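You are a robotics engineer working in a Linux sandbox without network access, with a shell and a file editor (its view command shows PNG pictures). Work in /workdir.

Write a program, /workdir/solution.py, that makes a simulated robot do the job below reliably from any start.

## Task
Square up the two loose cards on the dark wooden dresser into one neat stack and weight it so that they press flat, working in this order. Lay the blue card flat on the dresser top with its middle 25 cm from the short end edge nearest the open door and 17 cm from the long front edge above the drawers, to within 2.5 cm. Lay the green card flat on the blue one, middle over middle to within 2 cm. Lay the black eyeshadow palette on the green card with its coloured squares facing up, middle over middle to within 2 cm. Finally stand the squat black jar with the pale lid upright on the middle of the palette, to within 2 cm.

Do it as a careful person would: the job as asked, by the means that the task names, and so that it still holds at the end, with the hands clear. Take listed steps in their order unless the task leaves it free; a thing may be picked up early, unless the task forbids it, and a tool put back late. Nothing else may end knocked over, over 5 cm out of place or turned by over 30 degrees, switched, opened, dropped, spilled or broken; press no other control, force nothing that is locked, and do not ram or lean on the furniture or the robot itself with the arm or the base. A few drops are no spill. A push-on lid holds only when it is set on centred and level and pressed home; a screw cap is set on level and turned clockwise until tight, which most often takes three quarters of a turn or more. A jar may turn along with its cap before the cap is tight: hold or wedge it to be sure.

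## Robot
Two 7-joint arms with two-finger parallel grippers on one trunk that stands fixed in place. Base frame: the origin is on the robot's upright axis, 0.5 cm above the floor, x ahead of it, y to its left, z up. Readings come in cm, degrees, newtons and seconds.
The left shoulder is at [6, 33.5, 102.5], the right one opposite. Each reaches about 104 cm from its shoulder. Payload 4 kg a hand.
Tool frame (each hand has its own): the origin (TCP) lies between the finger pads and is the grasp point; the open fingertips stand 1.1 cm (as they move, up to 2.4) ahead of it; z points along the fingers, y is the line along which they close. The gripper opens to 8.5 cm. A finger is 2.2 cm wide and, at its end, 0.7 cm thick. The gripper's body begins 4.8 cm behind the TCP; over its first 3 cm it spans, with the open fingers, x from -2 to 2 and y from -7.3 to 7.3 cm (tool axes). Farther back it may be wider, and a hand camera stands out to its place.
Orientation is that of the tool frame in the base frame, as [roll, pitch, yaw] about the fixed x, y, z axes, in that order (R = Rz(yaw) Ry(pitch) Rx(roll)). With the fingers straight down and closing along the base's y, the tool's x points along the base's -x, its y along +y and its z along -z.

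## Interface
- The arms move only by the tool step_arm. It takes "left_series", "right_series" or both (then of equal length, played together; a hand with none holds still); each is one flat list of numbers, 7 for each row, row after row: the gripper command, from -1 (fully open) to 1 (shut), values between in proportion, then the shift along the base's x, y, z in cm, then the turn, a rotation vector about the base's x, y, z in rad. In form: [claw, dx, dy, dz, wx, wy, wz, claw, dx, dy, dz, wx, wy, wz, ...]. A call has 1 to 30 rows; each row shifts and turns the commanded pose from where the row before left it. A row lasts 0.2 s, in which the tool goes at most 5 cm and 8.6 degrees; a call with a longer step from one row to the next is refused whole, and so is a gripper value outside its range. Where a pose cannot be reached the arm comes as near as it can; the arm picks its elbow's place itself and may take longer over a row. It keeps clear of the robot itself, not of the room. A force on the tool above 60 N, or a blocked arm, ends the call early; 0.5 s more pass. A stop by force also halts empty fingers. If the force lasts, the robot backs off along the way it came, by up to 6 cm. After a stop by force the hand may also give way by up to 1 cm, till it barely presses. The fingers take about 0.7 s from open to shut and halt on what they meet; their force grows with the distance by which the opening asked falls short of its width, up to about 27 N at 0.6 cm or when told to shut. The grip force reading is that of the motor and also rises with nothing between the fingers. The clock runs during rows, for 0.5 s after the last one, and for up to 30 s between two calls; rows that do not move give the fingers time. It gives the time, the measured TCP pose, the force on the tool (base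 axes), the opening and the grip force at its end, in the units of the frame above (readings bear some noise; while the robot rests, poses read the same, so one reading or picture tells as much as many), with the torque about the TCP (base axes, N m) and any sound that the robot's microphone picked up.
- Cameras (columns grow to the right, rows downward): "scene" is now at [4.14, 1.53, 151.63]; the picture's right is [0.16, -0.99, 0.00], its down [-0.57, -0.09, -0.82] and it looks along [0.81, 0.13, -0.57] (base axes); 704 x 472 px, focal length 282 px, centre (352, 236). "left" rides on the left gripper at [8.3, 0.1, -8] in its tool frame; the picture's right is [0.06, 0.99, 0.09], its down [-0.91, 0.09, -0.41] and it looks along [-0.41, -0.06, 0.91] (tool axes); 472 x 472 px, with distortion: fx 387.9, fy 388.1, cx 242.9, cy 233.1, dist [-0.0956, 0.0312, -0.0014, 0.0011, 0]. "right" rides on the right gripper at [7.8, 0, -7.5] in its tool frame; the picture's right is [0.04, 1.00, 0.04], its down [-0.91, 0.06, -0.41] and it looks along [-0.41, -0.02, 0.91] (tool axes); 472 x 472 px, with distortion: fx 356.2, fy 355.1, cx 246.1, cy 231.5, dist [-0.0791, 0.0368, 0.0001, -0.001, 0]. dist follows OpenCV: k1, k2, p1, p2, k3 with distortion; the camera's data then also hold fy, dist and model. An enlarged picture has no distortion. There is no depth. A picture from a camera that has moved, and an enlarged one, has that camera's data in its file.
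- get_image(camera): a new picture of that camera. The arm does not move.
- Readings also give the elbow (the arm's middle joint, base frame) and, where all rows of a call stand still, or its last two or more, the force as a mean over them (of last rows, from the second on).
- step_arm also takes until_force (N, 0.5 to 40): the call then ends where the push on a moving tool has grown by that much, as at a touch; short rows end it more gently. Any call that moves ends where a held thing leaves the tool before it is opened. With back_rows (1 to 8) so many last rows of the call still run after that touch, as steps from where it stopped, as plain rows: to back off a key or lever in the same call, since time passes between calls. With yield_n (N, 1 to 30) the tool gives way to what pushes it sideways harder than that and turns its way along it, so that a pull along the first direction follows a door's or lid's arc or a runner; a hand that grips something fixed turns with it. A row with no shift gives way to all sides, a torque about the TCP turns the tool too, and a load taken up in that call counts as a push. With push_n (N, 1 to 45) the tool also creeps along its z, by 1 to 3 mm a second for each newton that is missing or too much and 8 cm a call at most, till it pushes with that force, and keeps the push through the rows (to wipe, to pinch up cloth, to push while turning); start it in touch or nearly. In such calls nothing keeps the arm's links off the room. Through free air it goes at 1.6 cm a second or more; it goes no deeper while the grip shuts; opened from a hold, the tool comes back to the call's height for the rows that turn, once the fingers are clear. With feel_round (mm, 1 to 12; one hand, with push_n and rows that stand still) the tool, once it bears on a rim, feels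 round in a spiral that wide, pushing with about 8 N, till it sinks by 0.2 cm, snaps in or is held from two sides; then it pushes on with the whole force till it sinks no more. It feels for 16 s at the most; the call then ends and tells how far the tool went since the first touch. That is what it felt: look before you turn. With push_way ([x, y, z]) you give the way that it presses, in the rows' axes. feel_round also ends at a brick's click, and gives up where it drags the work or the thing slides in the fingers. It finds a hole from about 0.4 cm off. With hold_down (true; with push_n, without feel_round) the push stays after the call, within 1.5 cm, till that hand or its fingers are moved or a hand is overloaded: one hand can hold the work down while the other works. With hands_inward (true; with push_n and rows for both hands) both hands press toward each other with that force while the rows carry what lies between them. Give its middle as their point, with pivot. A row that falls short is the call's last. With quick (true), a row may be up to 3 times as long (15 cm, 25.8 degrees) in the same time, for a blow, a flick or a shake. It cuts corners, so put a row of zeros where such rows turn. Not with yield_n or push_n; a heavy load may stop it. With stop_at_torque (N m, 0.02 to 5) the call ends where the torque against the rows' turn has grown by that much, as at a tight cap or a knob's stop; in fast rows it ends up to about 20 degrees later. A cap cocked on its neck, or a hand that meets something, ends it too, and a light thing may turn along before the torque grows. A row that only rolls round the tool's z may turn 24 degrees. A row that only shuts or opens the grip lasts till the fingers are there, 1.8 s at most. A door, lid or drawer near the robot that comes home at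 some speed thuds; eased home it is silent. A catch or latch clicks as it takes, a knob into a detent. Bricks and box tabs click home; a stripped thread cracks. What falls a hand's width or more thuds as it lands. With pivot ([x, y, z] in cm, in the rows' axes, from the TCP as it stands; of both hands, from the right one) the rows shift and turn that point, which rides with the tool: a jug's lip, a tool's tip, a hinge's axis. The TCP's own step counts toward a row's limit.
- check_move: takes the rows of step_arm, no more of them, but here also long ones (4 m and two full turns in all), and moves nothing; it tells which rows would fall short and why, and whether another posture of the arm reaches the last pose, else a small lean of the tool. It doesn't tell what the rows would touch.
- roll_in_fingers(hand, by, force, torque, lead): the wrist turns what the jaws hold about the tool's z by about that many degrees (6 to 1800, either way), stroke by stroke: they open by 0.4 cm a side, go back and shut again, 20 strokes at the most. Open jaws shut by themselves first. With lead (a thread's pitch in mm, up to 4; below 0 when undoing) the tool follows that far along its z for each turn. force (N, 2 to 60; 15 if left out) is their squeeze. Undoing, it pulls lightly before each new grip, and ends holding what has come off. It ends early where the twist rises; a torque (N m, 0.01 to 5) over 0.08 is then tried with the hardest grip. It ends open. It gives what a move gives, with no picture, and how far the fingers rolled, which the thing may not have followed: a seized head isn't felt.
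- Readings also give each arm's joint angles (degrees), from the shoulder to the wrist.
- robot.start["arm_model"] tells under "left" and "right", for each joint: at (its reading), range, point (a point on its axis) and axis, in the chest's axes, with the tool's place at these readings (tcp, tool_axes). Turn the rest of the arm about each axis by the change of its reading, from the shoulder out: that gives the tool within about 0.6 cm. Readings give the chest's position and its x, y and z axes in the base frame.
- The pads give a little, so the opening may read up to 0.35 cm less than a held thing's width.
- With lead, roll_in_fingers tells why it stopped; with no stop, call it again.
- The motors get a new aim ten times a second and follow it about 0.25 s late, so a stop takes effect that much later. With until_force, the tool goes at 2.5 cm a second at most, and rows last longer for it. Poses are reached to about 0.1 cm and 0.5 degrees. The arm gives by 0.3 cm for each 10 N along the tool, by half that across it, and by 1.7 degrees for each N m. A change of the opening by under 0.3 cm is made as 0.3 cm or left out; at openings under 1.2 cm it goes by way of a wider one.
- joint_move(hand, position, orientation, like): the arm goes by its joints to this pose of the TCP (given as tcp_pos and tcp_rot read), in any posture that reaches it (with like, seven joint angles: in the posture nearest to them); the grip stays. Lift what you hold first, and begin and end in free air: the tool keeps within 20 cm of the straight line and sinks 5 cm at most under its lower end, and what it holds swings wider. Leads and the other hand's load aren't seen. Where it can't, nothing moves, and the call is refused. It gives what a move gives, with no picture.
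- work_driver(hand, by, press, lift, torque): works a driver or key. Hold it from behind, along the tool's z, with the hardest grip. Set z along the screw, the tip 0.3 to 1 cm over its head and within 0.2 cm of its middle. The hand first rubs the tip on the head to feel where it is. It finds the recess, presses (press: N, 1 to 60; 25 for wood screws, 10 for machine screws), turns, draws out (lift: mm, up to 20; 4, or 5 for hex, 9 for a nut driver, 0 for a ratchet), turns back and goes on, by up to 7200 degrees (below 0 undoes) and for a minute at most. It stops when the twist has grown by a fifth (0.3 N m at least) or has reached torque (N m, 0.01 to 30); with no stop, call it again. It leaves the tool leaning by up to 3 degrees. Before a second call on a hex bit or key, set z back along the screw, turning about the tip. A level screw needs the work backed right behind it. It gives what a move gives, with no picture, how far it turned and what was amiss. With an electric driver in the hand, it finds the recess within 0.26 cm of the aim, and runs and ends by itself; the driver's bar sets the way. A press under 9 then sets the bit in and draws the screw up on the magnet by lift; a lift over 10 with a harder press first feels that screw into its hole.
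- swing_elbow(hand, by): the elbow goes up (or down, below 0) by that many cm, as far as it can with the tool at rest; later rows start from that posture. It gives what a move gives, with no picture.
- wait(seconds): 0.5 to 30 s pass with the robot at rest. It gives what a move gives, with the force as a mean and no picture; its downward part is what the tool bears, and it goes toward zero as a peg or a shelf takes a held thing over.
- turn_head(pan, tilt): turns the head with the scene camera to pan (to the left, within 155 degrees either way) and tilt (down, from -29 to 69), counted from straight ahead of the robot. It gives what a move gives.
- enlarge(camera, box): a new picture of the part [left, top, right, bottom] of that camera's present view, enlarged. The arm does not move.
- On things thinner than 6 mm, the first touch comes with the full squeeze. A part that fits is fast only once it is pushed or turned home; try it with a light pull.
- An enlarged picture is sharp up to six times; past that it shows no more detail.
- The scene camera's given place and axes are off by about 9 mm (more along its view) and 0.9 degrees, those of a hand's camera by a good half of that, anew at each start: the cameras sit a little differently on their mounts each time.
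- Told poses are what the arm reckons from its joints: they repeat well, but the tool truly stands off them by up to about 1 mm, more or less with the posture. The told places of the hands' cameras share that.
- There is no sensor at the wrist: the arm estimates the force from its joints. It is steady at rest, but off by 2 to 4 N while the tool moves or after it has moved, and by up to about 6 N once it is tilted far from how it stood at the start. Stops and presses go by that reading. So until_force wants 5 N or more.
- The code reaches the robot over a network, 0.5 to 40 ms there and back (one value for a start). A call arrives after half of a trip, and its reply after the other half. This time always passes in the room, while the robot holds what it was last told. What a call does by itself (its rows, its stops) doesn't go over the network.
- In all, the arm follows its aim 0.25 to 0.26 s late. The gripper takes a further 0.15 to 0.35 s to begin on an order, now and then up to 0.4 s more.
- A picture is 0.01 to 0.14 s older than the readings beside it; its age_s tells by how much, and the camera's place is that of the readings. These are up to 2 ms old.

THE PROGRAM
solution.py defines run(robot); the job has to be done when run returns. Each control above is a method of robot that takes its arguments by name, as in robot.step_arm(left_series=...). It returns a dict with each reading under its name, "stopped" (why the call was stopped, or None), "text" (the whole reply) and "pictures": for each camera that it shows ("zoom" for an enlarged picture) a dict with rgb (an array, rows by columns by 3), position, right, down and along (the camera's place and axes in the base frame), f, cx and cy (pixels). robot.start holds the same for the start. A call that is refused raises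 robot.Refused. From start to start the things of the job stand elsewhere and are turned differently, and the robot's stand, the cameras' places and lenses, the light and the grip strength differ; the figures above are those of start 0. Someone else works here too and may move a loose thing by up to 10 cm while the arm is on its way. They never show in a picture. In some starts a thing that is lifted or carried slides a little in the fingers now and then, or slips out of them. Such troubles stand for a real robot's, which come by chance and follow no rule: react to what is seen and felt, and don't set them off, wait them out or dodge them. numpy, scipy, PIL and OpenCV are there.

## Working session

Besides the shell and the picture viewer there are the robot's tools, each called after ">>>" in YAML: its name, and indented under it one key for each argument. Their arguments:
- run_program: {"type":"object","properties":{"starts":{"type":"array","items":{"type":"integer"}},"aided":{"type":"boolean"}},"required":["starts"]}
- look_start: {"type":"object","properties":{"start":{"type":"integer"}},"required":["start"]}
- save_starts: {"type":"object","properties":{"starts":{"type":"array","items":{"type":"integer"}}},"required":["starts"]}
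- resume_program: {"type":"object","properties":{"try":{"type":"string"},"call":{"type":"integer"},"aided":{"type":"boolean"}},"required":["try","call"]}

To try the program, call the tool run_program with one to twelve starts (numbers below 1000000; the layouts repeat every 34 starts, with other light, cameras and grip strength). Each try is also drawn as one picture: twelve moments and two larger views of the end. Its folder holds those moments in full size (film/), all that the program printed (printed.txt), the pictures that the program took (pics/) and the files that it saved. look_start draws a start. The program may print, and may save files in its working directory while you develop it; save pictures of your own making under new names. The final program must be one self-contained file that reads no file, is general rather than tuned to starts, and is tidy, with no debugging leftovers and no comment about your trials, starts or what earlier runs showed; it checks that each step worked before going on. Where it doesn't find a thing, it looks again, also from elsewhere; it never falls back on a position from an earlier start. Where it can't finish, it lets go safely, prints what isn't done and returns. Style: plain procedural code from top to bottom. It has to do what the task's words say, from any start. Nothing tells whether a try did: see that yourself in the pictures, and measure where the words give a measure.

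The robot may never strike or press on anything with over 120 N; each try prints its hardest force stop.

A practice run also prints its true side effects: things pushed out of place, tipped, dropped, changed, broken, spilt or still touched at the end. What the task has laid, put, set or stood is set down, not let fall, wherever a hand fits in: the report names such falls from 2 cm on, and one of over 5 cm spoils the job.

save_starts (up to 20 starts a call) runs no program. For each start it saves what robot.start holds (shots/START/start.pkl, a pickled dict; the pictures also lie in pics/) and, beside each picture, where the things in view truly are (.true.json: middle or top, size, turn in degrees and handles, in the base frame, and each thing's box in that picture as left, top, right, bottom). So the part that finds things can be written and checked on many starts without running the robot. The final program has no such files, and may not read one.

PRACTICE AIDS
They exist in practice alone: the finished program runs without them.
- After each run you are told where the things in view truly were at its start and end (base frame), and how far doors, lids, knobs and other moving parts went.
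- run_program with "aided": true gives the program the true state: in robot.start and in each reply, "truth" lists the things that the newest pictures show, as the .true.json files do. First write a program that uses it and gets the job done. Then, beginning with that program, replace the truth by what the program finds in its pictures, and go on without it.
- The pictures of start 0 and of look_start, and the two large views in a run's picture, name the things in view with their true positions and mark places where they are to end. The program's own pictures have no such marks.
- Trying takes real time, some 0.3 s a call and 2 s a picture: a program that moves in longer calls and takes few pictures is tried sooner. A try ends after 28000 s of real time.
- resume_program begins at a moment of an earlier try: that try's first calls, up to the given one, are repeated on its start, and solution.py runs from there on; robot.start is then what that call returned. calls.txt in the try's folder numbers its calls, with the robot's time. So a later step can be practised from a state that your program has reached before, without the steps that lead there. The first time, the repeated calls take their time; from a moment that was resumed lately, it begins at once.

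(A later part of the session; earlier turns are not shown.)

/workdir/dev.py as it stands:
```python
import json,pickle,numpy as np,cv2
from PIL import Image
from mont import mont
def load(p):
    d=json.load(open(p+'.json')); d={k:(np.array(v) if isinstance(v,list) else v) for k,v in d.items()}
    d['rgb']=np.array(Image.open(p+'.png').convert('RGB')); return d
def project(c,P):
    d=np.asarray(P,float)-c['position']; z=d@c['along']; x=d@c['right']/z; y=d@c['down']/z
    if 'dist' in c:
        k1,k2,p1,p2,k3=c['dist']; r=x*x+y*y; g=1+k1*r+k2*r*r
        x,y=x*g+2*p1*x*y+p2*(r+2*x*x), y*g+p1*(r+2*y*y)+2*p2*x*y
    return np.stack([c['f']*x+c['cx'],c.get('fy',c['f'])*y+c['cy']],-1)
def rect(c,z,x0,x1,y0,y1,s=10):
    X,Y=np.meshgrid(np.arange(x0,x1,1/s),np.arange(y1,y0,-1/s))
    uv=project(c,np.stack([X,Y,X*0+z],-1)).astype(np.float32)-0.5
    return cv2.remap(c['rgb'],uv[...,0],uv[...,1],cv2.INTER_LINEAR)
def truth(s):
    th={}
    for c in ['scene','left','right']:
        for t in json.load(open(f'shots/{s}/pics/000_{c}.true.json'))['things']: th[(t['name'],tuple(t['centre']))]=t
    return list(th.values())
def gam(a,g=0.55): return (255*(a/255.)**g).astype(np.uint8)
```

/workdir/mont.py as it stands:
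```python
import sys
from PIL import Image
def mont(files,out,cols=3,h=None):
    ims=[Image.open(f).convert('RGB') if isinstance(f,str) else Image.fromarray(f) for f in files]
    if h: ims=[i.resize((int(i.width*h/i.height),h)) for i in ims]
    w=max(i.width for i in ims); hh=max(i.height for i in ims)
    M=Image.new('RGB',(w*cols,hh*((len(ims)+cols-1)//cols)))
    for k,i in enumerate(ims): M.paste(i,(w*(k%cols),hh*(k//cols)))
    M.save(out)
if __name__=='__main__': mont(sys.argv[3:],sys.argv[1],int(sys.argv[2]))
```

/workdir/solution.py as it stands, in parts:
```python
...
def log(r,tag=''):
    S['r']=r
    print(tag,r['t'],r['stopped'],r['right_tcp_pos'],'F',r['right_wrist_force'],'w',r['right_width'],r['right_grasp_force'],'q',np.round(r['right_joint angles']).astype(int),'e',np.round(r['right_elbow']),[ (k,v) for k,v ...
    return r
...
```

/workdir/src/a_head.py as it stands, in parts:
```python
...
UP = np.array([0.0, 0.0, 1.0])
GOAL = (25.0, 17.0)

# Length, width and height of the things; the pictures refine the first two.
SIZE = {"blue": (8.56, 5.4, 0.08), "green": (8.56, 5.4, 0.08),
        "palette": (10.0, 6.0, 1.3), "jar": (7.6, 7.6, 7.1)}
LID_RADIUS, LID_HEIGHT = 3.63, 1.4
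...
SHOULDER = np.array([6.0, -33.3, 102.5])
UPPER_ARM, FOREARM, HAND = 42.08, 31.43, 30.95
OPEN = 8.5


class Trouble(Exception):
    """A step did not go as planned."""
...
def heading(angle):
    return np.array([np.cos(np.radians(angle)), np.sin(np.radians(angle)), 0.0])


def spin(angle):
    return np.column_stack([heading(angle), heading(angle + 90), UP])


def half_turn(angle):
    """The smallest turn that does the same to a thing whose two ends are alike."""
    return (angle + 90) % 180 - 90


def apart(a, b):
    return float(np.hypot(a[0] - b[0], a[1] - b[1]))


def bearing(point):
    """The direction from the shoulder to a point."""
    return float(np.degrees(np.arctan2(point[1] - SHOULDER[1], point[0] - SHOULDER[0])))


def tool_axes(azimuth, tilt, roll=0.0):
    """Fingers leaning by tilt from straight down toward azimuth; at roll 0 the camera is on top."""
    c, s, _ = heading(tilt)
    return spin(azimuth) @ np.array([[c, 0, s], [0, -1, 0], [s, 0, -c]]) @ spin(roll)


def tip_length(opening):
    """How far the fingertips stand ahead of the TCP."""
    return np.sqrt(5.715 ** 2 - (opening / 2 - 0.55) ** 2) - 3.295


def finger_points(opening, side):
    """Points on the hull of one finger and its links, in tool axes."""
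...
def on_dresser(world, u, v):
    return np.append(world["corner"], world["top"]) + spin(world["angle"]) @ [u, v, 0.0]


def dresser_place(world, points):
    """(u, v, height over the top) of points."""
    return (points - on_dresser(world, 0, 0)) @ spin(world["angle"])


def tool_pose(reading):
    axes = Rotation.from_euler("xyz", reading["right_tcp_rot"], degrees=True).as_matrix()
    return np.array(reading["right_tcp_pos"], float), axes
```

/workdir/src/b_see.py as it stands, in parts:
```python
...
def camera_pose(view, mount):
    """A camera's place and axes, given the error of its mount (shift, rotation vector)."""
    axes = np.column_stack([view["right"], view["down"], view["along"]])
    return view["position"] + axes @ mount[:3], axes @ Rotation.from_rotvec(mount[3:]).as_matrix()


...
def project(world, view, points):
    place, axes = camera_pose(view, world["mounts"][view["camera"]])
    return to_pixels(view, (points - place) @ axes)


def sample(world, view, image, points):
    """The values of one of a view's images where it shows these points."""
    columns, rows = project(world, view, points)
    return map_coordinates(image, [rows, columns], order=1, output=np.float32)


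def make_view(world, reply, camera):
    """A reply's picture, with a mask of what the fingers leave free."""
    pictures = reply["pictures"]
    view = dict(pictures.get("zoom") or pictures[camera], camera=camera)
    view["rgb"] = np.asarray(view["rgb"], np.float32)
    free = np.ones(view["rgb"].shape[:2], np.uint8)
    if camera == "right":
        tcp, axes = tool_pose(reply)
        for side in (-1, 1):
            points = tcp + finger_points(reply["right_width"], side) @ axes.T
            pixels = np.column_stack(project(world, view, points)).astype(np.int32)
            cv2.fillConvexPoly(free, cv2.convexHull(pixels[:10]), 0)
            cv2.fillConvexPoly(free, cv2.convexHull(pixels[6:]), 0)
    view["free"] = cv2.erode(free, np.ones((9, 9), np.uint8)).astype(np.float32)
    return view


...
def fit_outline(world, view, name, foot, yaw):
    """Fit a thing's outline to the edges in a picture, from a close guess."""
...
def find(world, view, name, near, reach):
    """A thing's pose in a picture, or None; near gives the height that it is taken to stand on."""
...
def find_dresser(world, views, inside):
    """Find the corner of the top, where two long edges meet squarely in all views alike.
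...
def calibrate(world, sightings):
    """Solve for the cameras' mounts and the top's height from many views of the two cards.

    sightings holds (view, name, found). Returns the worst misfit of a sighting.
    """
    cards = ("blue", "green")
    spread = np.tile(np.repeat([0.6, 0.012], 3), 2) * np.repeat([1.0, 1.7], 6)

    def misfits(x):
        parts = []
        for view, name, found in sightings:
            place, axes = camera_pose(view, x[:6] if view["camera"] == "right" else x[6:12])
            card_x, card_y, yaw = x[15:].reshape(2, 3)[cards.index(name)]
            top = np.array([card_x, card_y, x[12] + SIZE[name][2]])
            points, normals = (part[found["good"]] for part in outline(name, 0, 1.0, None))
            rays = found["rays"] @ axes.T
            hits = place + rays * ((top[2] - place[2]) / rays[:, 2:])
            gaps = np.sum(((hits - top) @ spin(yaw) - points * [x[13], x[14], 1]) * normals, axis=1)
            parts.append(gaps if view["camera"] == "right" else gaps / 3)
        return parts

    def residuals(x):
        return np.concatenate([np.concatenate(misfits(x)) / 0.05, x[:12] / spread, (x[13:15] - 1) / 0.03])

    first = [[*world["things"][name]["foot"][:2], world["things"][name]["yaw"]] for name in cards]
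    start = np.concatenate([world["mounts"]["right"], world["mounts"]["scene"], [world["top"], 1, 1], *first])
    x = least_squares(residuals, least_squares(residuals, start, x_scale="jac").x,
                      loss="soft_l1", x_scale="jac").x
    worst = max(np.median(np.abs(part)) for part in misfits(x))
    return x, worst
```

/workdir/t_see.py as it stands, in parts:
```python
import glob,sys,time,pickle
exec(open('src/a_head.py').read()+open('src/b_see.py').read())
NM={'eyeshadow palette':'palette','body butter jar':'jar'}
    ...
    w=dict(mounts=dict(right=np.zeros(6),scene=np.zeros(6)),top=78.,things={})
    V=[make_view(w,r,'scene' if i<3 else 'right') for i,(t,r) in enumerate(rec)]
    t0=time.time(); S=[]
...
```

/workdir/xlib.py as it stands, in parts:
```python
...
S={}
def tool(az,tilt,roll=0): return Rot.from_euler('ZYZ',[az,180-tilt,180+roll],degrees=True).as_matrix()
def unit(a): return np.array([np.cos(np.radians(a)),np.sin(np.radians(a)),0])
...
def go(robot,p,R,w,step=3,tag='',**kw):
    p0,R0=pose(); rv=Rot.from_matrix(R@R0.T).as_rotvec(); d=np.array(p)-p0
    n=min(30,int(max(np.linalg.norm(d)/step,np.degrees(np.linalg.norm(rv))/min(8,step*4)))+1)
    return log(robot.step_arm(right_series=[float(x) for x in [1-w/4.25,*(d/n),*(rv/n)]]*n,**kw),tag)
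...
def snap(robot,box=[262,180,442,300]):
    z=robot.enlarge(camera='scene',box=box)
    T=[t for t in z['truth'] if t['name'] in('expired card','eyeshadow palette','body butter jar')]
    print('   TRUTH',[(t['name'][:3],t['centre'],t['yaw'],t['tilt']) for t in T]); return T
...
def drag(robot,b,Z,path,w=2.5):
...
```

```bash
cd /workdir; python3 - <<'E'
s=open('src/b_see.py').read()
s=s.replace('tcp, axes = tool_pose(reply)','tcp, axes = tool_pose(world["reading"])').replace('finger_points(reply["right_width"], side)','finger_points(world["reading"]["right_width"], side)')
open('src/b_see.py','w').write(s)
s=open('t_see.py').read()
s=s.replace("    V=[make_view(w,r,'scene' if i<3 else 'right') for i,(t,r) in enumerate(rec)]","""    st=pickle.load(open('shots/%s/start.pkl'%f.split('/')[1].split('start')[1],'rb')); p0,R0=tool_pose(st); c0,A0=camera_pose(st['pictures']['right'],np.zeros(6)); V=[]
    for i,(t,r) in enumerate(rec):
        if i>2:
            c,A=camera_pose(r['pictures']['right'],np.zeros(6)); R=A@A0.T@R0; w['reading']=dict(right_tcp_pos=c+A@A0.T@(p0-c0),right_tcp_rot=Rotation.from_matrix(R).as_euler('xyz',degrees=True),right_width=8.5)
        V.append(make_view(w,r,'scene' if i<3 else 'right'))""")
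open('t_see.py','w').write(s)
E
python3 t_see.py
```

```text
runs/008_start2/rec.pkl worst 0.026 dz -0.06 [1.013 1.018] [ 0.11  0.   -0.54] t 10.1
   blue | 0.98 1.00 s1.015 [ 0.06 -0.05] -0 | 0.99 1.00 s1.012 [ 0.05 -0.05] -0 | 0.99 1.00 s1.012 [ 0.07 -0.04] -0
   green | 0.98 1.00 s1.019 [0.07 0.02] -0 | 0.98 1.00 s1.013 [0.07 0.04] -0
   jar | 0.98 1.00 s1.045 [-0.24 -0.03] 0 | 0.98 1.00 s1.040 [-0.23 -0.03] 0 | 0.97 0.97 s1.007 [ 0.02 -0.07] 0
   palette | 0.73 0.98 s0.980 [ 0.02 -0.16] -0 | 0.84 1.00 s0.976 [ 0.02 -0.16] -0 | 0.73 1.00 s0.975 [ 0.   -0.14] -1 | 0.85 1.00 s0.979 [ 0.04 -0.11] -1
   dresser 0.52 -43.4 -43.0 drawer [ 32.93  12.64 -15.84] scene only 0.37 -44.4 [1.1 0. ] 1.3
runs/008_start22/rec.pkl worst 0.025 dz -0.25 [1.015 1.016] [-0.   -0.43 -0.82] t 10.0
   blue | 0.99 1.00 s1.016 [-0.    0.05] -0 | 0.98 1.00 s1.013 [0.02 0.04] -0 | 0.99 1.00 s1.015 [-0.02  0.01] -0
   green | 0.98 1.00 s1.018 [0.08 0.06] -0 | 0.98 1.00 s1.012 [0.11 0.07] -0
   jar | 0.98 1.00 s1.044 [-0.22  0.02] 0 | 0.98 1.00 s1.040 [-0.23  0.02] 0 | 0.98 1.00 s1.003 [ 0.04 -0.07] 0
   palette | 0.73 0.98 s0.973 [ 0.03 -0.02] -1 | 0.83 1.00 s0.973 [ 0.02 -0.01] -1 | 0.82 1.00 s0.970 [ 0.07 -0.07] -1 | 0.87 1.00 s0.977 [0.1  0.08] -1
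   dresser 0.59 -51.8 -52.0 drawer [ 33.11  12.62 -15.65] scene only 0.41 -51.6 [ 0.9 -0.4] 1.4
runs/008_start4/rec.pkl worst 0.017 dz -0.11 [1.008 1.012] [-0.68 -0.09 -0.64] t 9.6
   blue | 0.99 1.00 s1.010 [-0.01  0.06] 0 | 0.99 1.00 s1.008 [-0.03  0.06] 0 | 0.99 1.00 s1.007 [-0.04  0.05] -0
   green | 0.97 1.00 s1.015 [-0.    0.06] 0 | 0.99 1.00 s1.009 [-0.   0.1] 0
   jar | 0.98 1.00 s1.039 [-0.27  0.07] 0 | 0.98 1.00 s1.031 [-0.27  0.08] 0 | 0.97 1.00 s1.000 [-0.04  0.02] 0
   palette | 0.68 0.94 s0.975 [0.02 0.14] 0 | 0.85 1.00 s0.972 [0.01 0.13] 0 | 0.86 1.00 s0.972 [0.07 0.05] 0 | 0.86 1.00 s0.972 [0.02 0.07] 0
   dresser 0.58 -40.0 -40.0 drawer [ 33.13  12.73 -15.79] scene only 0.36 -39.9 [0.9 0. ] 1.4
runs/008_start7/rec.pkl worst 0.043 dz 0.26 [1.006 1.006] [ 0.14 -0.71  0.01] t 10.2
   blue | 0.99 1.00 s1.009 [-0.05  0.02] 0 | 0.99 1.00 s1.004 [-0. -0.] 0 | 0.99 1.00 s1.004 [-0.08  0.01] 0
   green | 0.98 1.00 s1.009 [-0.06 -0.05] 0 | 0.99 1.00 s1.001 [ 0.01 -0.05] -0
   jar | 0.98 1.00 s1.038 [-0.4   0.12] 0 | 0.98 1.00 s1.029 [-0.4   0.14] 0 | 0.97 1.00 s0.996 [-0.03  0.04] 0
   palette | 0.72 0.97 s0.968 [-0.15  0.06] -1 | 0.86 1.00 s0.965 [-0.16  0.05] -1 | 0.81 1.00 s0.960 [-0.22  0.02] -1 | 0.82 1.00 s0.966 [ 0.03 -0.01] -1
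   dresser 0.58 -38.5 -38.0 drawer [ 33.04  12.76 -16.16] scene only 0.39 -37.6 [1.2 0.6] 1.4
runs/008_start9/rec.pkl worst 0.021 dz -0.05 [1.007 1.012] [-0.79 -0.22 -0.4 ] t 10.0
   blue | 0.99 1.00 s1.010 [0.01 0.14] -0 | 0.99 1.00 s1.008 [0.02 0.11] -0 | 0.99 1.00 s1.008 [0.   0.13] -0
   green | 0.98 1.00 s1.012 [0.   0.07] 0 | 0.99 1.00 s1.008 [0.02 0.05] 0
   jar | 0.98 1.00 s1.037 [-0.09  0.08] 0 | 0.98 1.00 s1.032 [-0.11  0.09] 0 | 0.98 0.95 s1.005 [0.06 0.06] 0
   palette | 0.78 1.00 s0.971 [0.18 0.13] 0 | 0.82 1.00 s0.968 [0.17 0.13] 0 | 0.78 1.00 s0.976 [0.1  0.11] -0 | 0.80 1.00 s0.973 [0.09 0.15] 0
   dresser 0.55 -39.0 -39.0 drawer [ 33.15  12.66 -15.85] scene only 0.36 -37.4 [ 0.3 -0.3] 1.5
```

```bash
cd /workdir; sed -i 's/LID_RADIUS, LID_HEIGHT = .*/LID_RADIUS, LID_HEIGHT = 3.64, 1.7/; s/PAN_PITCH, PAN_SIZE = .*/PAN_PITCH, PAN_SIZE = (2.27, 2.58), (2.0, 2.28)/' src/a_head.py; python3 - <<'E'
import pickle
exec(open('src/a_head.py').read()+open('src/b_see.py').read())
import dev
def smp(w,v,P): return dev.gam(np.stack([sample(w,v,v['rgb'][...,c]*(v['free'] if c==1 else 1),P) for c in range(3)],-1)).copy()
def gridlines(im,s,o1,o2):
    for k in range(0,60,10):
        im[int((k-o1)*s)%len(im),::4]=(0,255,255); im[::4,int((k-o2)*s)%im.shape[1]]=(0,255,255)
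    return im[::-1].copy()
w,V,T=pickle.load(open('v/008_start2.pkl','rb')); ims=[]
a=np.arange(-5,50,.1); U,Vv=np.meshgrid(a,a); P=on_dresser(w,0,0)+np.stack([U,Vv,U*0],-1)@spin(w['angle']).T
ims+=[gridlines(smp(w,V[i],P),10,-5,-5) for i in (1,8)]
P=on_dresser(w,0,0)+np.stack([U*0+21.2,U,Vv],-1)@spin(w['angle']).T
ims.append(gridlines(smp(w,V[0],P),10,-5,-5)); dev.mont(ims,'v/a.png',3)
# layouts in the dresser frame via the bowl
bowl=dresser_place(w,np.array(T['hair tint bowl']['centre'])); print(bowl,T['hair tint bowl']['yaw'],w['angle'])
R={}
for s in range(1,34):
    t=dev.truth(s); b=[x for x in t if x['name']=='hair tint bowl']
    if not b: continue
    ang=b[0]['yaw']+90; ww=dict(angle=ang,top=0,corner=(np.array(b[0]['centre'])-spin(ang)@bowl)[:2]); k=0
    for x in t:
        n=x['name']
        if n=='expired card': n+=str(k);k+=1
        R.setdefault(n,[]).append([*dresser_place(ww,np.array(x['centre']))[:2],x['yaw']+90-ang])
    R.setdefault('goal',[]).append([apart(on_dresser(ww,25,17),SHOULDER),bearing(on_dresser(ww,25,17)),ang])
for n,v in R.items(): print(n,np.min(v,0).round(1),np.max(v,0).round(1))
for n in ('paper bag','cloth basket'): print(dresser_place(w,np.array(T[n]['centre'])).round(1),T[n]['size'])
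E
```

```text
[ 6.27314869 40.14652333  2.8603834 ] -133.0 -43.35
expired card0 [ -2.5  13.6 -18. ] [13.8 17.8 18. ]
expired card1 [ -0.1  21.7 -14. ] [11.1 23.8 19. ]
eyeshadow palette [ 16.4   1.6 -17. ] [40.5 25.4 13. ]
body butter jar [  1.    4.7 -22. ] [24.5 11.4 37. ]
lid [  1.    4.7 -22. ] [24.5 11.4 37. ]
lipstick [  3.7  28.6 -34. ] [12.2 31.8 54. ]
lipstick pouch [  3.1  27.9 -34. ] [12.3 30.9 54. ]
body lotion tube [ 12.6  28.8 -40. ] [18.3 37.  39. ]
shower cap [ 6.  39.8  0. ] [ 6.1 40.   0. ]
hair tint bowl [ 6.3 40.1  0. ] [ 6.3 40.1  0. ]
goal [ 74.2   6.2 -64. ] [ 88.2  23.9 -32. ]
[61.1 12.3 17.7] [22.6, 13.6, 35.3]
[48.2 30.8  3.7] [7.2, 6.6, 7.2]
```

View /workdir/v/a.png

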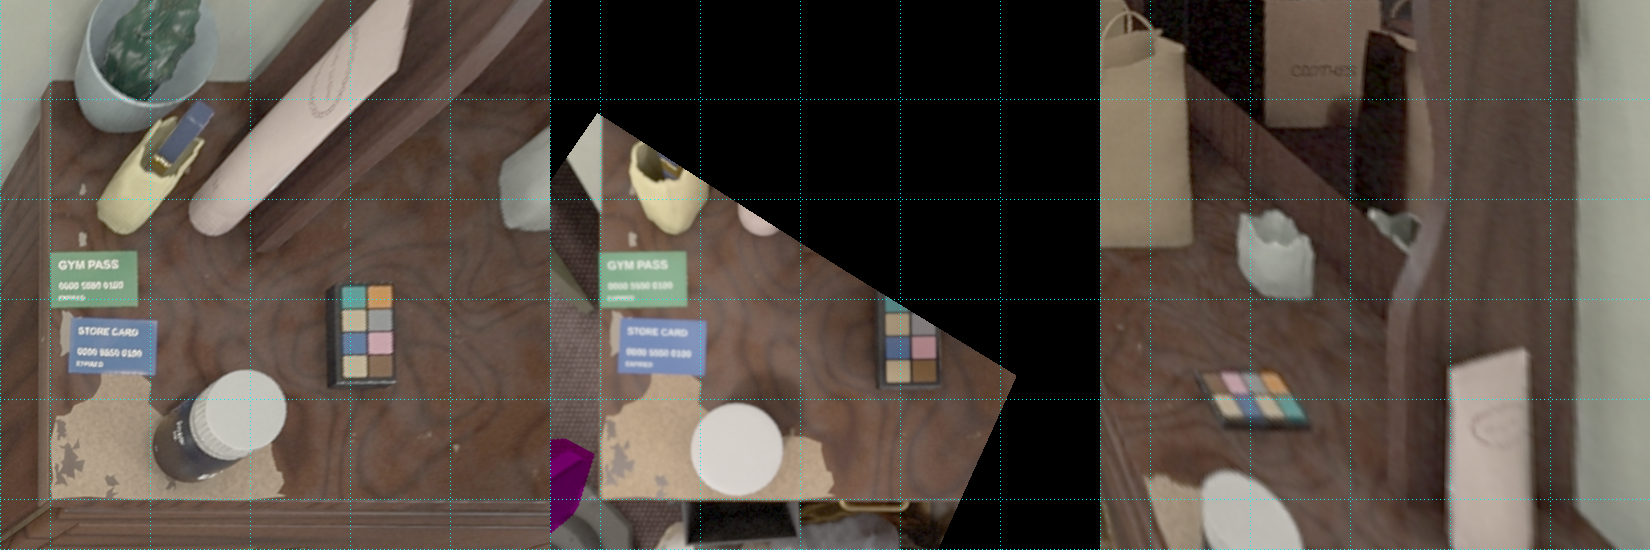

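```bash
cd /workdir
grep -n "69.4 s" runs/007_start1/calls.txt; cat xlib.py > solution.py; cat >> solution.py <<'E'
def log(r,tag=''):
    S['r']=r; return r
def run(robot):
    S['r']=robot.start; Z=78.1
    go(robot,[76,-10,92],tool(20,30),2.5)
    T=snap(robot); g=np.array(T[1]['centre']); g[2]=Z+.08
    T=drag(robot,g,Z,[(0,20,30),(g-unit(29)*.9,20,30)]); g=np.array(T[1]['centre']); g[2]=Z+.08
    T=drag(robot,g,Z,[(0,20,30),(g,35,30)],3.2); g=np.array(T[1]['centre']); g[2]=Z+.08
    T=drag(robot,g,Z,[(0,20,30),(g+unit(135)*3,20,30)]); g=np.array(T[1]['centre']); g[2]=Z+.08
    P=np.array([81.1,-20.4,Z+1.22])
    T=drag(robot,P,Z,[(0,35,28),(P+unit(30)*2,5,28)],3.5)
E
```

```text
44:44 69.4 s step_arm
```

>>> resume_program:
  try: "runs/007_start1"
  call: 44
  aided: true

```text
start 1: the program ran to its end; ended at 112 s after 30 calls; force stops 0; side effects: none; picture: runs/009_start1/film.png
truly, at the start (base frame, cm): expired card middle [68.8, 5.9, 78.1], turned -130.0 degrees; expired card middle [73.9, 10.8, 78.1], turned -138.0 degrees; eyeshadow palette middle [81.1, -20.4, 78.7], turned -129.0 degrees; body butter jar middle [67.9, -5.9, 81.5], turned -118.0 degrees; lid middle [67.9, -5.9, 84.5], turned -118.0 degrees; lipstick middle [78.6, 16.4, 82.7], turned -103.0 degrees; lipstick pouch middle [78.3, 15.7, 81.0], turned -103.0 degrees; body lotion tube middle [86.8, 7.2, 87.3], turned -106.0 degrees; shower cap middle [85.5, 22.8, 82.7], turned -133.0 degrees; hair tint bowl middle [85.8, 22.9, 80.9], turned -133.0 degrees
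truly, at the end (base frame, cm): expired card middle [81.0, -5.5, 78.1], turned -46.0 degrees; expired card middle [81.6, -4.9, 78.2], turned -46.0 degrees; eyeshadow palette middle [81.9, -19.8, 78.7], turned -134.0 degrees; body butter jar middle [67.9, -5.9, 81.5], turned -118.0 degrees; lid middle [67.9, -5.9, 84.5], turned -118.0 degrees; body lotion tube middle [86.8, 7.2, 87.3], turned -106.0 degrees; dresser top left drawer middle [86.6, -15.4, 62.2], slid to 0.0 (shut 0.0, open 30.6); paper bag middle [107.0, -34.9, 95.7], turned -133.0 degrees; cloth basket middle [110.1, -12.5, 81.7], turned -133.0 degrees; lipstick pouch middle [78.3, 15.7, 81.0], turned -103.0 degrees; lipstick middle [78.7, 16.4, 82.7], turned -103.0 degrees; shower cap middle [85.5, 22.8, 82.7], turned -133.0 degrees; hair tint bowl middle [85.8, 22.9, 80.9], turned -133.0 degrees; body wash bottle middle [111.6, -51.1, 86.8], turned -53.0 degrees
truly, parts that move: dresser top left drawer slides from 0 (shut) to 306 (open) mm: 0 at the start, 0 to 0 on the way, 0 at the end; dresser middle left drawer slides from 0 (shut) to 306 (open) mm: 0 at the start, 0 to 0 on the way, 0 at the end
   TRUTH [('exp', [83.7, -6.8, 78.1], -61.0, 90), ('exp', [84.5, -6.5, 78.2], -61.0, 90), ('eye', [81.1, -20.4, 78.7], -129.0, 0), ('bod', [67.9, -5.9, 81.5], -118.0, 0)]
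want [83.71284226 -6.93632866 78.18      ]
   TRUTH [('exp', [82.8, -7.3, 78.1], -60.0, 90), ('exp', [83.6, -6.9, 78.2], -60.0, 90), ('eye', [81.1, -20.4, 78.7], -129.0, 0), ('bod', [67.9, -5.9, 81.5], -118.0, 0)]
want [83.6  -6.9  78.18]
   TRUTH [('exp', [83.0, -7.5, 78.1], -45.0, 90), ('exp', [83.7, -6.9, 78.2], -45.0, 90), ('eye', [81.1, -20.4, 78.7], -129.0, 0), ('bod', [67.9, -5.9, 81.5], -118.0, 0)]
want [81.57867966 -4.77867966 78.18      ]
   TRUTH [('exp', [81.0, -5.5, 78.1], -46.0, 90), ('exp', [81.6, -4.9, 78.2], -46.0, 90), ('eye', [81.1, -20.4, 78.7], -129.0, 0), ('bod', [67.9, -5.9, 81.5], -118.0, 0)]
want [ 82.83205081 -19.4         79.32      ]
   TRUTH [('exp', [81.0, -5.5, 78.1], -46.0, 90), ('exp', [81.6, -4.9, 78.2], -46.0, 90), ('eye', [81.9, -19.8, 78.7], -134.0, 0), ('bod', [67.9, -5.9, 81.5], -118.0, 0)]
```

```bash
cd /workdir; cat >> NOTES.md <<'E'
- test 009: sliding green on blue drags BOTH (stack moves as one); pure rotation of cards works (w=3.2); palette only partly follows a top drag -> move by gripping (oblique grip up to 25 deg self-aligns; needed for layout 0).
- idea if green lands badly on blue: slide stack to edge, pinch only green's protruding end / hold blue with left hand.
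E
python3 - <<'E'
s=open('src/a_head.py').read()
a=s.index('def tool_axes'); b=s.index('def tip_length')
s=s[:a]+'''def hand_poses(points, azimuth, tilt, roll=0.0, offset=(0.0, 0.0, 0.0)):
    """Tool poses (n x 4 x 4) that bring the tool's point `offset` to the given points.

    The fingers lean by tilt from straight down toward azimuth; at roll 0 the camera is on top.
    """
    points = np.atleast_2d(points)
    azimuth, tilt, roll, _ = np.broadcast_arrays(azimuth, tilt, roll, points[:, 0])
    angles = np.column_stack([azimuth, 180 - tilt, 180 + roll])
    poses = np.tile(np.eye(4), (len(angles), 1, 1))
    poses[:, :3, :3] = Rotation.from_euler("ZYZ", angles, degrees=True).as_matrix()
    poses[:, :3, 3] = points - (poses[:, :3, :3] @ np.asarray(offset)[..., None])[..., 0]
    return poses


def shifted(poses, by):
    poses = np.array(poses, ndmin=3)
    poses[:, :3, 3] += by
    return poses


def transform(poses, points):
    """Points in tool axes, as they lie in the base frame at each pose."""
    return points @ np.swapaxes(poses[..., :3, :3], -1, -2) + poses[..., None, :3, 3]


def steps_between(poses):
    """The shifts and rotation vectors from each pose to the next."""
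    turns = poses[1:, :3, :3] @ np.swapaxes(poses[:-1, :3, :3], 1, 2)
    return np.diff(poses[:, :3, 3], axis=0), Rotation.from_matrix(turns).as_rotvec()


def subdivide(poses, step, turn):
    """The same path in steps of at most `step` cm and `turn` degrees."""
    parts = [poses[:1]]
    for pose, shift, rotation in zip(poses, *steps_between(poses)):
        count = int(max(np.linalg.norm(shift) / step, np.degrees(np.linalg.norm(rotation)) / turn)) + 1
        share = np.arange(1, count + 1)[:, None] / count
        part = shifted([pose] * count, share * shift)
        part[:, :3, :3] = Rotation.from_rotvec(share * rotation).as_matrix() @ pose[:3, :3]
        parts.append(part)
    return np.concatenate(parts)


def to_wrist(poses):
    return poses[:, :3, 3] - HAND * poses[:, :3, 2] - SHOULDER


def least_tilt(points, azimuth, least, roll=0.0, offset=(0.0, 0.0, 0.0)):
    """The smallest tilts at which the arm reaches these points with ease."""
    tilts = np.arange(least, 62, 0.5)
    arms = to_wrist(hand_poses(SHOULDER, 0.0, tilts, roll, offset))
    turns = Rotation.from_rotvec(np.outer(azimuth, UP), degrees=True).as_matrix()
    wrists = np.atleast_2d(points)[:, None] - SHOULDER + arms @ np.swapaxes(turns, 1, 2)
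    return tilts[np.argmin(np.maximum(np.linalg.norm(wrists, axis=-1), EASY_REACH), axis=1)]


def postures(poses, swivel=30.0):
    """Joint angles for tool poses, with the elbow up and swung outward by swivel."""
    wrist = to_wrist(poses)
    reach = np.linalg.norm(wrist, axis=1, keepdims=True)
    line = wrist / reach
    hinge = Rotation.from_rotvec(line * swivel, degrees=True).apply(np.cross(UP, line))
    hinge /= np.linalg.norm(hinge, axis=1, keepdims=True)
    bend = np.arccos(np.clip((reach ** 2 - UPPER_ARM ** 2 - FOREARM ** 2) / (2 * UPPER_ARM * FOREARM), -1, 1))
    upper = Rotation.from_rotvec(-hinge * np.arcsin(FOREARM * np.sin(bend) / reach)).apply(line)
    shoulder = Rotation.from_matrix(np.stack([np.cross(hinge, upper), hinge, upper], axis=-1))
    forearm = shoulder * Rotation.from_rotvec(bend * [0, 1, 0])
    hand = forearm.inv() * Rotation.from_matrix(poses[:, :3, :3] @ spin(180))
    angles = np.hstack([shoulder.as_euler("ZYZ"), bend, hand.as_euler("ZYZ")])
    return np.degrees(angles) * [1, 1, -1, 1, -1, 1, -1]


'''+s[b:]
a=s.index('def tool_pose')
s=s[:a]+'''def tool_pose(world):
    pose = np.eye(4)
    pose[:3, :3] = Rotation.from_euler("xyz", world["reading"]["right_tcp_rot"], degrees=True).as_matrix()
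    pose[:3, 3] = world["reading"]["right_tcp_pos"]
    return pose


def top_of(world, name):
    return world["things"][name]["foot"] + UP * SIZE[name][2]


'''
s=s.replace('OPEN = 8.5\n','''EASY_REACH = 70.0
OPEN = 8.5
HOVER = 11.0

# The back and the far part of the dresser, which the hand keeps out of: u from, to; v from, to; height.
KEEP_OUT = ((0, 11, 26.3, 42, 9.5),     # small toiletries
            (11, 21, 25.5, 42, 19),     # tall toiletries
            (20.6, 23, 24.3, 42, 100),  # the mirror's post
            (-10, 150, 41, 60, 100),    # the mirror and the wall
            (44, 53, 27, 42, 8),        # basket
            (53, 150, 0, 42, 36))       # bags
AMPLE, ENOUGH = 1.0, 0.3  # the room that a plan aims for, and the least that it may have
''').replace('GOAL = (25.0, 17.0)\n','GOAL = (25.0, 17.0)\nORDER = ("blue", "green", "palette", "jar")\nCARDS = ORDER[:2]\n')
open('src/a_head.py','w').write(s)
s=open('src/b_see.py').read()
s=s.replace('''        tcp, axes = tool_pose(world["reading"])
''','').replace('tcp + finger_points(world["reading"]["right_width"], side) @ axes.T','transform(tool_pose(world), finger_points(world["reading"]["right_width"], side))')
s=s.replace('''    cards = ("blue", "green")
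''','').replace('cards.index','CARDS.index').replace('for name in cards','for name in CARDS')
s=s.replace('''    worst = max(np.median(np.abs(part)) for part in misfits(x))
    return x, worst
''','''    if max(np.mean(np.abs(part)) for part in misfits(x)) > 0.12:
        raise Trouble("the views of the cards do not agree")
    world["mounts"], world["top"] = {"right": x[:6], "scene": x[6:12]}, x[12]
    for name, (card_x, card_y, yaw) in zip(CARDS, x[15:].reshape(2, 3)):
        world["things"][name] = {"foot": np.array([card_x, card_y, x[12]]), "yaw": yaw}
''').replace('sightings holds (view, name, found). Returns the worst misfit of a sighting.','sightings holds (view, name, found).')
open('src/b_see.py','w').write(s)
E
cat > src/c_plan.py <<'E'
# ---------------------------------------------------------------- room for the hand

def obstacles(world, ignore=()):
    """Upright rounded boxes, a row each: u, v, turn, half length, half width, radius, height."""
    boxes = [((u0 + u1) / 2, (v0 + v1) / 2, 0, (u1 - u0) / 2, (v1 - v0) / 2, 0, height)
             for u0, u1, v0, v1, height in KEEP_OUT]
    for name, thing in world["things"].items():
        if name not in ignore:
            u, v, height = dresser_place(world, top_of(world, name))
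            length, width = np.divide(SIZE[name][:2], 2)
            shape = (0, 0, width) if name == "jar" else (length, width, 0)
            boxes.append((u, v, np.radians(thing["yaw"] - world["angle"]), *shape, height))
    return np.array(boxes)


def gaps(world, points, boxes, level=False):
    """The distance of each point from each box; with level, as seen from above."""
    u, v, turn, length, width, radius, height = boxes.T
    place = dresser_place(world, points)[..., None]
    du, dv = place[..., 0, :] - u, place[..., 1, :] - v
    along = np.abs(du * np.cos(turn) + dv * np.sin(turn)) - length
    across = np.abs(dv * np.cos(turn) - du * np.sin(turn)) - width

    def corner_distance(a, b):
        return np.hypot(np.maximum(a, 0), np.maximum(b, 0)) + np.minimum(np.maximum(a, b), 0)

    beside = corner_distance(along, across) - radius
    return beside if level else corner_distance(beside, place[..., 2, :] - height)


def hand_room(world, poses, opening, ignore=()):
    """The least room along a path: from things, from the dresser and from the arm's limits."""
    poses = subdivide(poses, 2.0, 10.0)
    fingers = np.vstack([finger_points(opening, -1), finger_points(opening, 1)])
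    body = np.array([(0, 0, z, 3.9) for z in (-11, -14, -18, -22, -26, -31)]
                    + [(-4.2, y, z, 1.5) for y in (-1.2, 1.2) for z in (-9, -11.2)]
                    + [(6, y, -14.7, 2.0) for y in (-3.2, 0, 3.2)]
                    + [(*(world["eye"] - 1.6 * world["gaze"]), 2.4)])
    points = np.vstack([fingers, body[:, :3]])
    radii = np.append(np.zeros(len(fingers)), body[:, 3])[:, None]
    boxes = np.vstack([obstacles(world, CARDS + tuple(ignore)), (75, 21, 0, 75, 21, 0, 0)])
    room = gaps(world, transform(poses, points), boxes) - radii
    room[:, points[:, 2] > tip_length(opening) - 2, -1] = np.inf  # the fingertips work at the top
    joints = np.abs(postures(poses)).max(axis=0)
    reach = np.linalg.norm(to_wrist(poses), axis=1).max()
    return min(room.min(), (UPPER_ARM + FOREARM - 0.5 - reach) / 2,
               (120 - joints[5]) / 10, (175 - joints[6]) / 20)


def footprint(name, foot, yaw):
    """Points round a thing's foot, and its middle."""
    if name == "jar":
        rim = np.array([heading(angle) for angle in range(0, 360, 20)]) * SIZE[name][0] / 2
    else:
        rim = np.array([(x, y, 0) for x in np.linspace(-0.5, 0.5, 7) for y in np.linspace(-0.5, 0.5, 5)
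                        if max(abs(x), abs(y)) == 0.5]) * SIZE[name]
    return foot + np.vstack([rim, np.zeros(3)]) @ spin(yaw).T


def load_room(world, name, poses, points, ignore=(), level=False):
    """The least room of a thing that goes with the hand; near the path's ends, less will do."""
    poses = subdivide(poses, 1.0, 6.0)
    room = gaps(world, transform(poses, points), obstacles(world, (name, *ignore)), level).min(axis=1)
    gone = np.append(0, np.cumsum(np.linalg.norm(steps_between(poses)[0], axis=1)))[:, None]
    wanted = np.minimum(room[0] + 0.08 * gone, np.maximum(room[-1], 0.6) + 0.08 * (gone[-1] - gone))
    return AMPLE + 0.1 + np.min(room - np.minimum(wanted, AMPLE))


def choose(world, build, options):
    """The first option whose plan has ample room, else the roomiest: (room, option, plan)."""
    best = (-np.inf, None, None)
    for option in options:
        room, plan = build(world, *option)
        if room > best[0] + 0.05 or room >= AMPLE:
            best = (room, option, plan)
        if room >= AMPLE:
            break
    return best


def by_preference(*choices):
    """All combinations, those first that come early in each list."""
    ranked = itertools.product(*(enumerate(choice) for choice in choices))
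    return [[value for _, value in combination]
            for combination in sorted(ranked, key=lambda pairs: sum(rank for rank, _ in pairs))]


def imagine(world, name, foot=None, yaw=0.0):
    """The world with one thing elsewhere, or gone."""
    things = {other: thing for other, thing in world["things"].items() if other != name}
    if foot is not None:
        things[name] = {"foot": foot, "yaw": yaw}
    return dict(world, things=things)


# ---------------------------------------------------------------- plans

SLIDE_OPENING = 3.0
PINCH_OPENING = 3.0
PINCH_ROLL = -90.0
LAY_TILT = 37.0


def plan_view(world, point, distance, swing, tilt, roll):
    """The hand camera looks at a point from that far."""
    offset, azimuth = world["eye"] + distance * world["gaze"], bearing(point) + swing
    pose = hand_poses(point, azimuth, least_tilt(point, azimuth, tilt, roll, offset), roll, offset)
    return hand_room(world, pose, OPEN), pose


def slide_options(name, foot, yaw, lead):
    return by_preference([name], [foot], [yaw], [lead], (0, 15, -15, 30, -30, -50),
                         (0, 3, -3, 7, -7, 12, -12, 20, -20), ((0.1, 0.9), (0.4, 1.0), (0.0, 0.55), (0.7, 1.0)),
                         (14, 30))


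def plan_slide(world, name, foot, yaw, lead, swing, bow, turning, tilt):
    """Two fingertips, set `lead` cm off a card's middle, slide and turn it to a new pose."""
    card = world["things"][name]
    turn, way = half_turn(yaw - card["yaw"]), (foot - card["foot"]) * [1, 1, 0]
    share = np.linspace(0, 1, int(np.linalg.norm(way) / 0.9 + abs(turn) / 9) + 3)
    aside = np.cross(UP, way) / max(np.linalg.norm(way), 8.0)
    middles = top_of(world, name) + np.outer(share, way) + np.outer(2 * share * (1 - share), bow * aside)
    turned = turn * np.clip((share - turning[0]) / (turning[1] - turning[0]), 0, 1)
    points = middles + lead * np.array([heading(yaw - turn + angle) for angle in turned])
    azimuth = bearing(middles.mean(axis=0)) + swing - turn / 2 + turned

    points = np.vstack([points[0] + UP * HOVER, points, points[-1] + UP * HOVER])
    azimuth = np.pad(azimuth, 1, mode="edge")
    edge = (-1.1, 0.0, tip_length(SLIDE_OPENING))
    poses = hand_poses(points, azimuth, least_tilt(points, azimuth, tilt, 0.0, edge), 0.0, edge)
    held = transform(np.linalg.inv(hand_poses(points[1], azimuth[1], 0.0)[0]),
                     footprint(name, card["foot"], card["yaw"]))
    inside = dresser_place(world, middles)[:, :2]
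    room = min(load_room(world, name, hand_poses(points, azimuth, 0.0)[1:-1], held, level=True),
               AMPLE + 0.1 + np.min(inside - np.minimum(inside[[0, -1]].min(axis=0), 3.0)))
    return (min(room, hand_room(world, poses, SLIDE_OPENING)) if room > 0 else room), poses


def pinch_depth(world, foot, yaw):
    """How far the fingers can go on to an overhanging card and stay clear of the dresser."""
    skew = np.radians(half_turn(yaw - world["angle"]))
    short = (dresser_place(world, foot)[0] + 0.5) / np.cos(skew) + 1.1 * abs(np.tan(skew))
    return min(2.0, SIZE["green"][0] / 2 - short)


def far_end(depth):
    """The middle of a pinched card's far end, in tool axes."""
    return np.array([0.0, 0.0, tip_length(0.0) + SIZE["green"][0] - depth])


def plan_pinch(world, foot, yaw):
    """The level hand takes the green card's overhanging end by its faces and tips it up."""
    azimuth = world["angle"] + half_turn(yaw - world["angle"])
    depth = pinch_depth(world, foot, yaw)
    end = foot + heading(azimuth) * SIZE["green"][0] / 2 + UP * SIZE["green"][2] / 2
    back = -heading(azimuth)
    reach_in = hand_poses([end + 6 * back + 12 * UP, end + 5 * back, end], azimuth, 90.0, PINCH_ROLL, far_end(depth))
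    tilts = np.linspace(90, LAY_TILT, 9)
    lift = hand_poses(end + np.outer(np.linspace(0.6, 1.4, 9), UP) - np.outer(np.linspace(0, 2, 9), back),
                      azimuth, tilts, PINCH_ROLL, far_end(depth))
    lying = gaps(world, footprint("green", foot - back, yaw), obstacles(world, ["green"]), level=True).min()
    room = min(lying, hand_room(world, reach_in, PINCH_OPENING), hand_room(world, lift, 0.0))
    return room, (reach_in, lift, azimuth, depth)


def plan_overhang(world, skew, v):
    """A pose of the green card over the end edge from which it can be pinched."""
    foot, yaw = on_dresser(world, 1.2, v), world["angle"] + skew
    return plan_pinch(world, foot, yaw)[0] - 0.2, (foot, yaw)


def lay_path(target, azimuth, depth):
    """Poses and openings that let a slanting card down flat on the lower finger, then leave."""
    length, ahead = SIZE["green"][0], heading(azimuth)
    slants = np.radians(np.linspace(90 - LAY_TILT, 10, 12))
    openings = np.minimum(np.linspace(0.6, 8.0, 12), PINCH_OPENING)
    near_ends = target + length * (np.outer(0.5 - np.cos(slants), ahead) + np.outer(np.sin(slants), UP))
    rests = np.column_stack([0 * openings, -openings / 2, tip_length(openings) - np.linspace(depth, 0.8, 12)])
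    down = hand_poses(near_ends, azimuth, LAY_TILT, PINCH_ROLL, rests)
    leave = shifted([down[-1]] * 2, [-2.2 * ahead, -4.5 * ahead + HOVER * UP])
    return down, openings, leave


def plan_carry(world, start, start_azimuth, depth, height, bow, turning):
    """The pinched card goes, far end low, from `start` to over the blue card."""
    target = top_of(world, "blue")
    azimuth = bearing(target) + half_turn(world["things"]["blue"]["yaw"] - bearing(target))
    way = (target + heading(azimuth) * (SIZE["green"][0] / 2 - 1) - start) * [1, 1, 0]
    share = np.linspace(0, 1, 20)
    ends = start + np.outer(share, way) + np.outer(2 * share * (1 - share), bow * np.cross(UP, way) / apart(way, UP))
    ends[1:-1, 2] = world["top"] + height
    turned = np.clip((share - turning[0]) / (turning[1] - turning[0]), 0, 1)
    poses = hand_poses(ends, start_azimuth + turned * (azimuth - start_azimuth), LAY_TILT, PINCH_ROLL, far_end(depth))
    card = far_end(depth) + [(x, 0, -z) for x in (-2.7, 0, 2.7) for z in (0, 2, 4, 6, 8.5)]
    down, _, leave = lay_path(target, azimuth, depth)
    room = min(gaps(world, transform(subdivide(poses, 1.5, 8.0), card), obstacles(world, CARDS)).min(),
               hand_room(world, poses, 0.0), hand_room(world, np.concatenate([down, leave]), PINCH_OPENING))
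    return room, (poses, azimuth)


def carry_options(start, azimuth, depth):
    return [[start, azimuth, depth, height, *rest] for height in (1.4, 3.0, 9.0)
            for rest in by_preference((0, 3, -3, 7, -7), ((0.1, 1.0), (0.5, 1.0), (0.0, 0.6)))]


def grip_pose(name, foot, azimuth, tilt):
    """The tool's pose when it holds the palette low by its long sides, or the jar under its lid."""
    if name == "jar":
        lean = np.radians(tilt)
        height = SIZE[name][2] - (4.3 - LID_RADIUS * np.sin(lean)) / np.cos(lean)
        return hand_poses(foot + UP * height, azimuth, tilt)
    pad_corner = (-1.1, 0.0, tip_length(SIZE[name][1]))
    return hand_poses(foot + UP * 0.3, azimuth, tilt, 0.0, pad_corner)


def transfer_options(name, foot, yaw):
    if name == "jar":
        return by_preference([name], [foot], [yaw], (0, 15, -15, 30, -30, 50), (0, 15, -15, 30),
                             range(22, 50, 3), [0.0], (1.0, 0.3))
    return [[name, foot, yaw, skew, 0, *rest] for skew in (0, -12, 12, -20, 20, -25, 25)
            for rest in by_preference(range(24, 62, 3), (0.0, 2.0), (0.4, 1.0, 0.0))]


def plan_transfer(world, name, foot, yaw, take_swing, put_swing, tilt, short, slant):
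    """Take the palette or the jar, `short` cm before its middle, and set it down elsewhere."""
    thing = world["things"][name]
    take, put = bearing(thing["foot"]), bearing(foot)
    if name == "palette":
        take, put = take + half_turn(thing["yaw"] - take), put + half_turn(yaw - put)
    grip_point = thing["foot"] - short * heading(take)
    take, put = take + take_swing, put + put_swing
    first = grip_pose(name, grip_point, take, tilt)
    last = grip_pose(name, foot - short * heading(put), put, tilt)
    rise = HOVER - (3.0 if name == "jar" else 1.0)
    back = slant * rise * min(np.tan(np.radians(tilt)), 0.8)
    come = shifted([first[0]] * 3, [rise * UP - back * heading(take), (rise * UP - back * heading(take)) / 2, 0 * UP])
    leave = shifted([last[0]] * 2, [0 * UP, rise * UP - back * heading(put)])
    if name == "palette":
        come[1] = shifted(first, 2.5 * UP)
    level = max(foot[2], thing["foot"][2], world["top"] + (1.5 if name == "jar" else 0.0)) + 1.8
    carry = np.concatenate([shifted(first, (level - thing["foot"][2]) * UP), shifted(last, (level - foot[2]) * UP)])
    held = transform(np.linalg.inv(last[0]), footprint(name, foot, yaw))
    room = min(hand_room(world, np.concatenate([come, carry, leave]), OPEN, [name]),
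               load_room(world, name, carry, held, CARDS))
    return room, (come, carry, leave)


def plan_stack(world, swing):
    """A direction for the stack in which the green card and the palette can be laid on it."""
    goal = on_dresser(world, *GOAL)
    yaw = bearing(goal) + swing
    down, _, leave = lay_path(goal, yaw, 2.0)
    room = min(gaps(world, footprint("blue", goal, yaw), obstacles(world, ["blue"]), level=True).min() - 0.5,
               hand_room(world, np.concatenate([down, leave]), PINCH_OPENING) - 0.3)
    if room >= ENOUGH:
        room = min(room, choose(world, plan_transfer, transfer_options("palette", goal, yaw))[0])
    return room, yaw


E
cat > src/d_move.py <<'E'
# ---------------------------------------------------------------- moving

def follow(robot, world, poses, openings, step=3.0, **options):
    """Move the right hand through the poses. Returns why it was stopped, or None."""
    poses = np.concatenate([[tool_pose(world)], np.array(poses, ndmin=3)])
    rows = []
    for k, opening in enumerate(np.broadcast_to(openings, len(poses) - 1)):
        shifts, turns = steps_between(subdivide(poses[k:k + 2], step, min(8.0, 5 * step)))
        rows += [[1 - 2 * opening / OPEN, *shift, *turn] for shift, turn in zip(shifts, turns)]
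    for first in range(0, len(rows), 30):
        world["reading"] = robot.step_arm(right_series=np.ravel(rows[first:first + 30]).tolist(), **options)
        if world["reading"]["stopped"]:
            break
    return world["reading"]["stopped"]


def move(robot, world, poses, openings, step=3.0, **options):
    """Follow the poses, and make sure that the hand arrives."""
    stopped = follow(robot, world, poses, openings, step, **options)
    shift, turn = steps_between(np.array([tool_pose(world), np.array(poses, ndmin=3)[-1]]))
    if stopped or np.linalg.norm(shift) > 0.7 or np.degrees(np.linalg.norm(turn)) > 4:
        raise Trouble(stopped or "the hand fell short")


def set_opening(robot, world, opening):
    """Open or shut the fingers, and return how far apart they end."""
    world["reading"] = robot.step_arm(right_series=[float(1 - 2 * opening / OPEN), 0, 0, 0, 0, 0, 0])
    return world["reading"]["right_width"]


def swing_to(robot, world, pose, hand="right", like=None):
    """Go by the joints to a pose in free air, into a posture with the elbow up."""
    angles = Rotation.from_matrix(pose[:3, :3]).as_euler("xyz", degrees=True)
    world["reading"] = robot.joint_move(hand=hand, position=pose[:3, 3].tolist(), orientation=angles.tolist(),
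                                        like=like or postures(pose[None])[0].tolist())


def rest_pose():
    """The right hand's place off the dresser and out of the head camera's way."""
    return hand_poses([46.0, -38.0, 104.0], 0.0, 15.0)[0]


def travel(robot, world, pose, opening):
    """Take the empty hand to a pose over the dresser, round whatever stands between."""
    here = tool_pose(world)
    widest = max(opening, world["reading"]["right_width"])

    def plan_detour(world, size):
        ends = np.array([here, pose])
        detour = shifted(ends, size * (0.6 * UP - heading(bearing(pose[:3, 3]))))
        path = np.array([here, *detour, pose]) if size else ends
        at_ends = min(AMPLE, hand_room(world, ends[:1], widest), hand_room(world, ends[1:], widest))
        return hand_room(world, path, widest) + AMPLE - at_ends + 0.2, path

    move(robot, world, choose(world, plan_detour, [[0], [5], [12]])[2][1:], opening, 4.0)


def touch_down(robot, world, pose, opening, early, late):
    """Lower the hand till it bears on something, which is expected at pose. Returns by how much sooner."""
    for _ in range(3):
        stopped = follow(robot, world, shifted(pose, -late * UP), opening, 0.15, until_force=6)
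        sooner = tool_pose(world)[2, 3] - pose[2, 3]
        if not stopped:
            raise Trouble("the hand met nothing")
        if "force" not in stopped:
            raise Trouble(stopped)
        if sooner < early:
            break
    return sooner


def withdraw(robot, world):
    """Set down what the hand may hold, let go and back off into free air."""
    pose, width = tool_pose(world), world["reading"]["right_width"]
    fingers = pose[:3, 2]
    if world["reading"]["right_grasp_force"] > 20 and width > 2:
        follow(robot, world, shifted(pose, (world["top"] + 1 - pose[2, 3]) * UP), 0.0, 0.2, until_force=6)
    opening = min(OPEN, width + 2.0)
    set_opening(robot, world, opening)
    if fingers[2] > -0.3:
        follow(robot, world, shifted(tool_pose(world), -5 * fingers), opening, 1.0)
    rise = world["top"] + HOVER + 3 - tool_pose(world)[2, 3]
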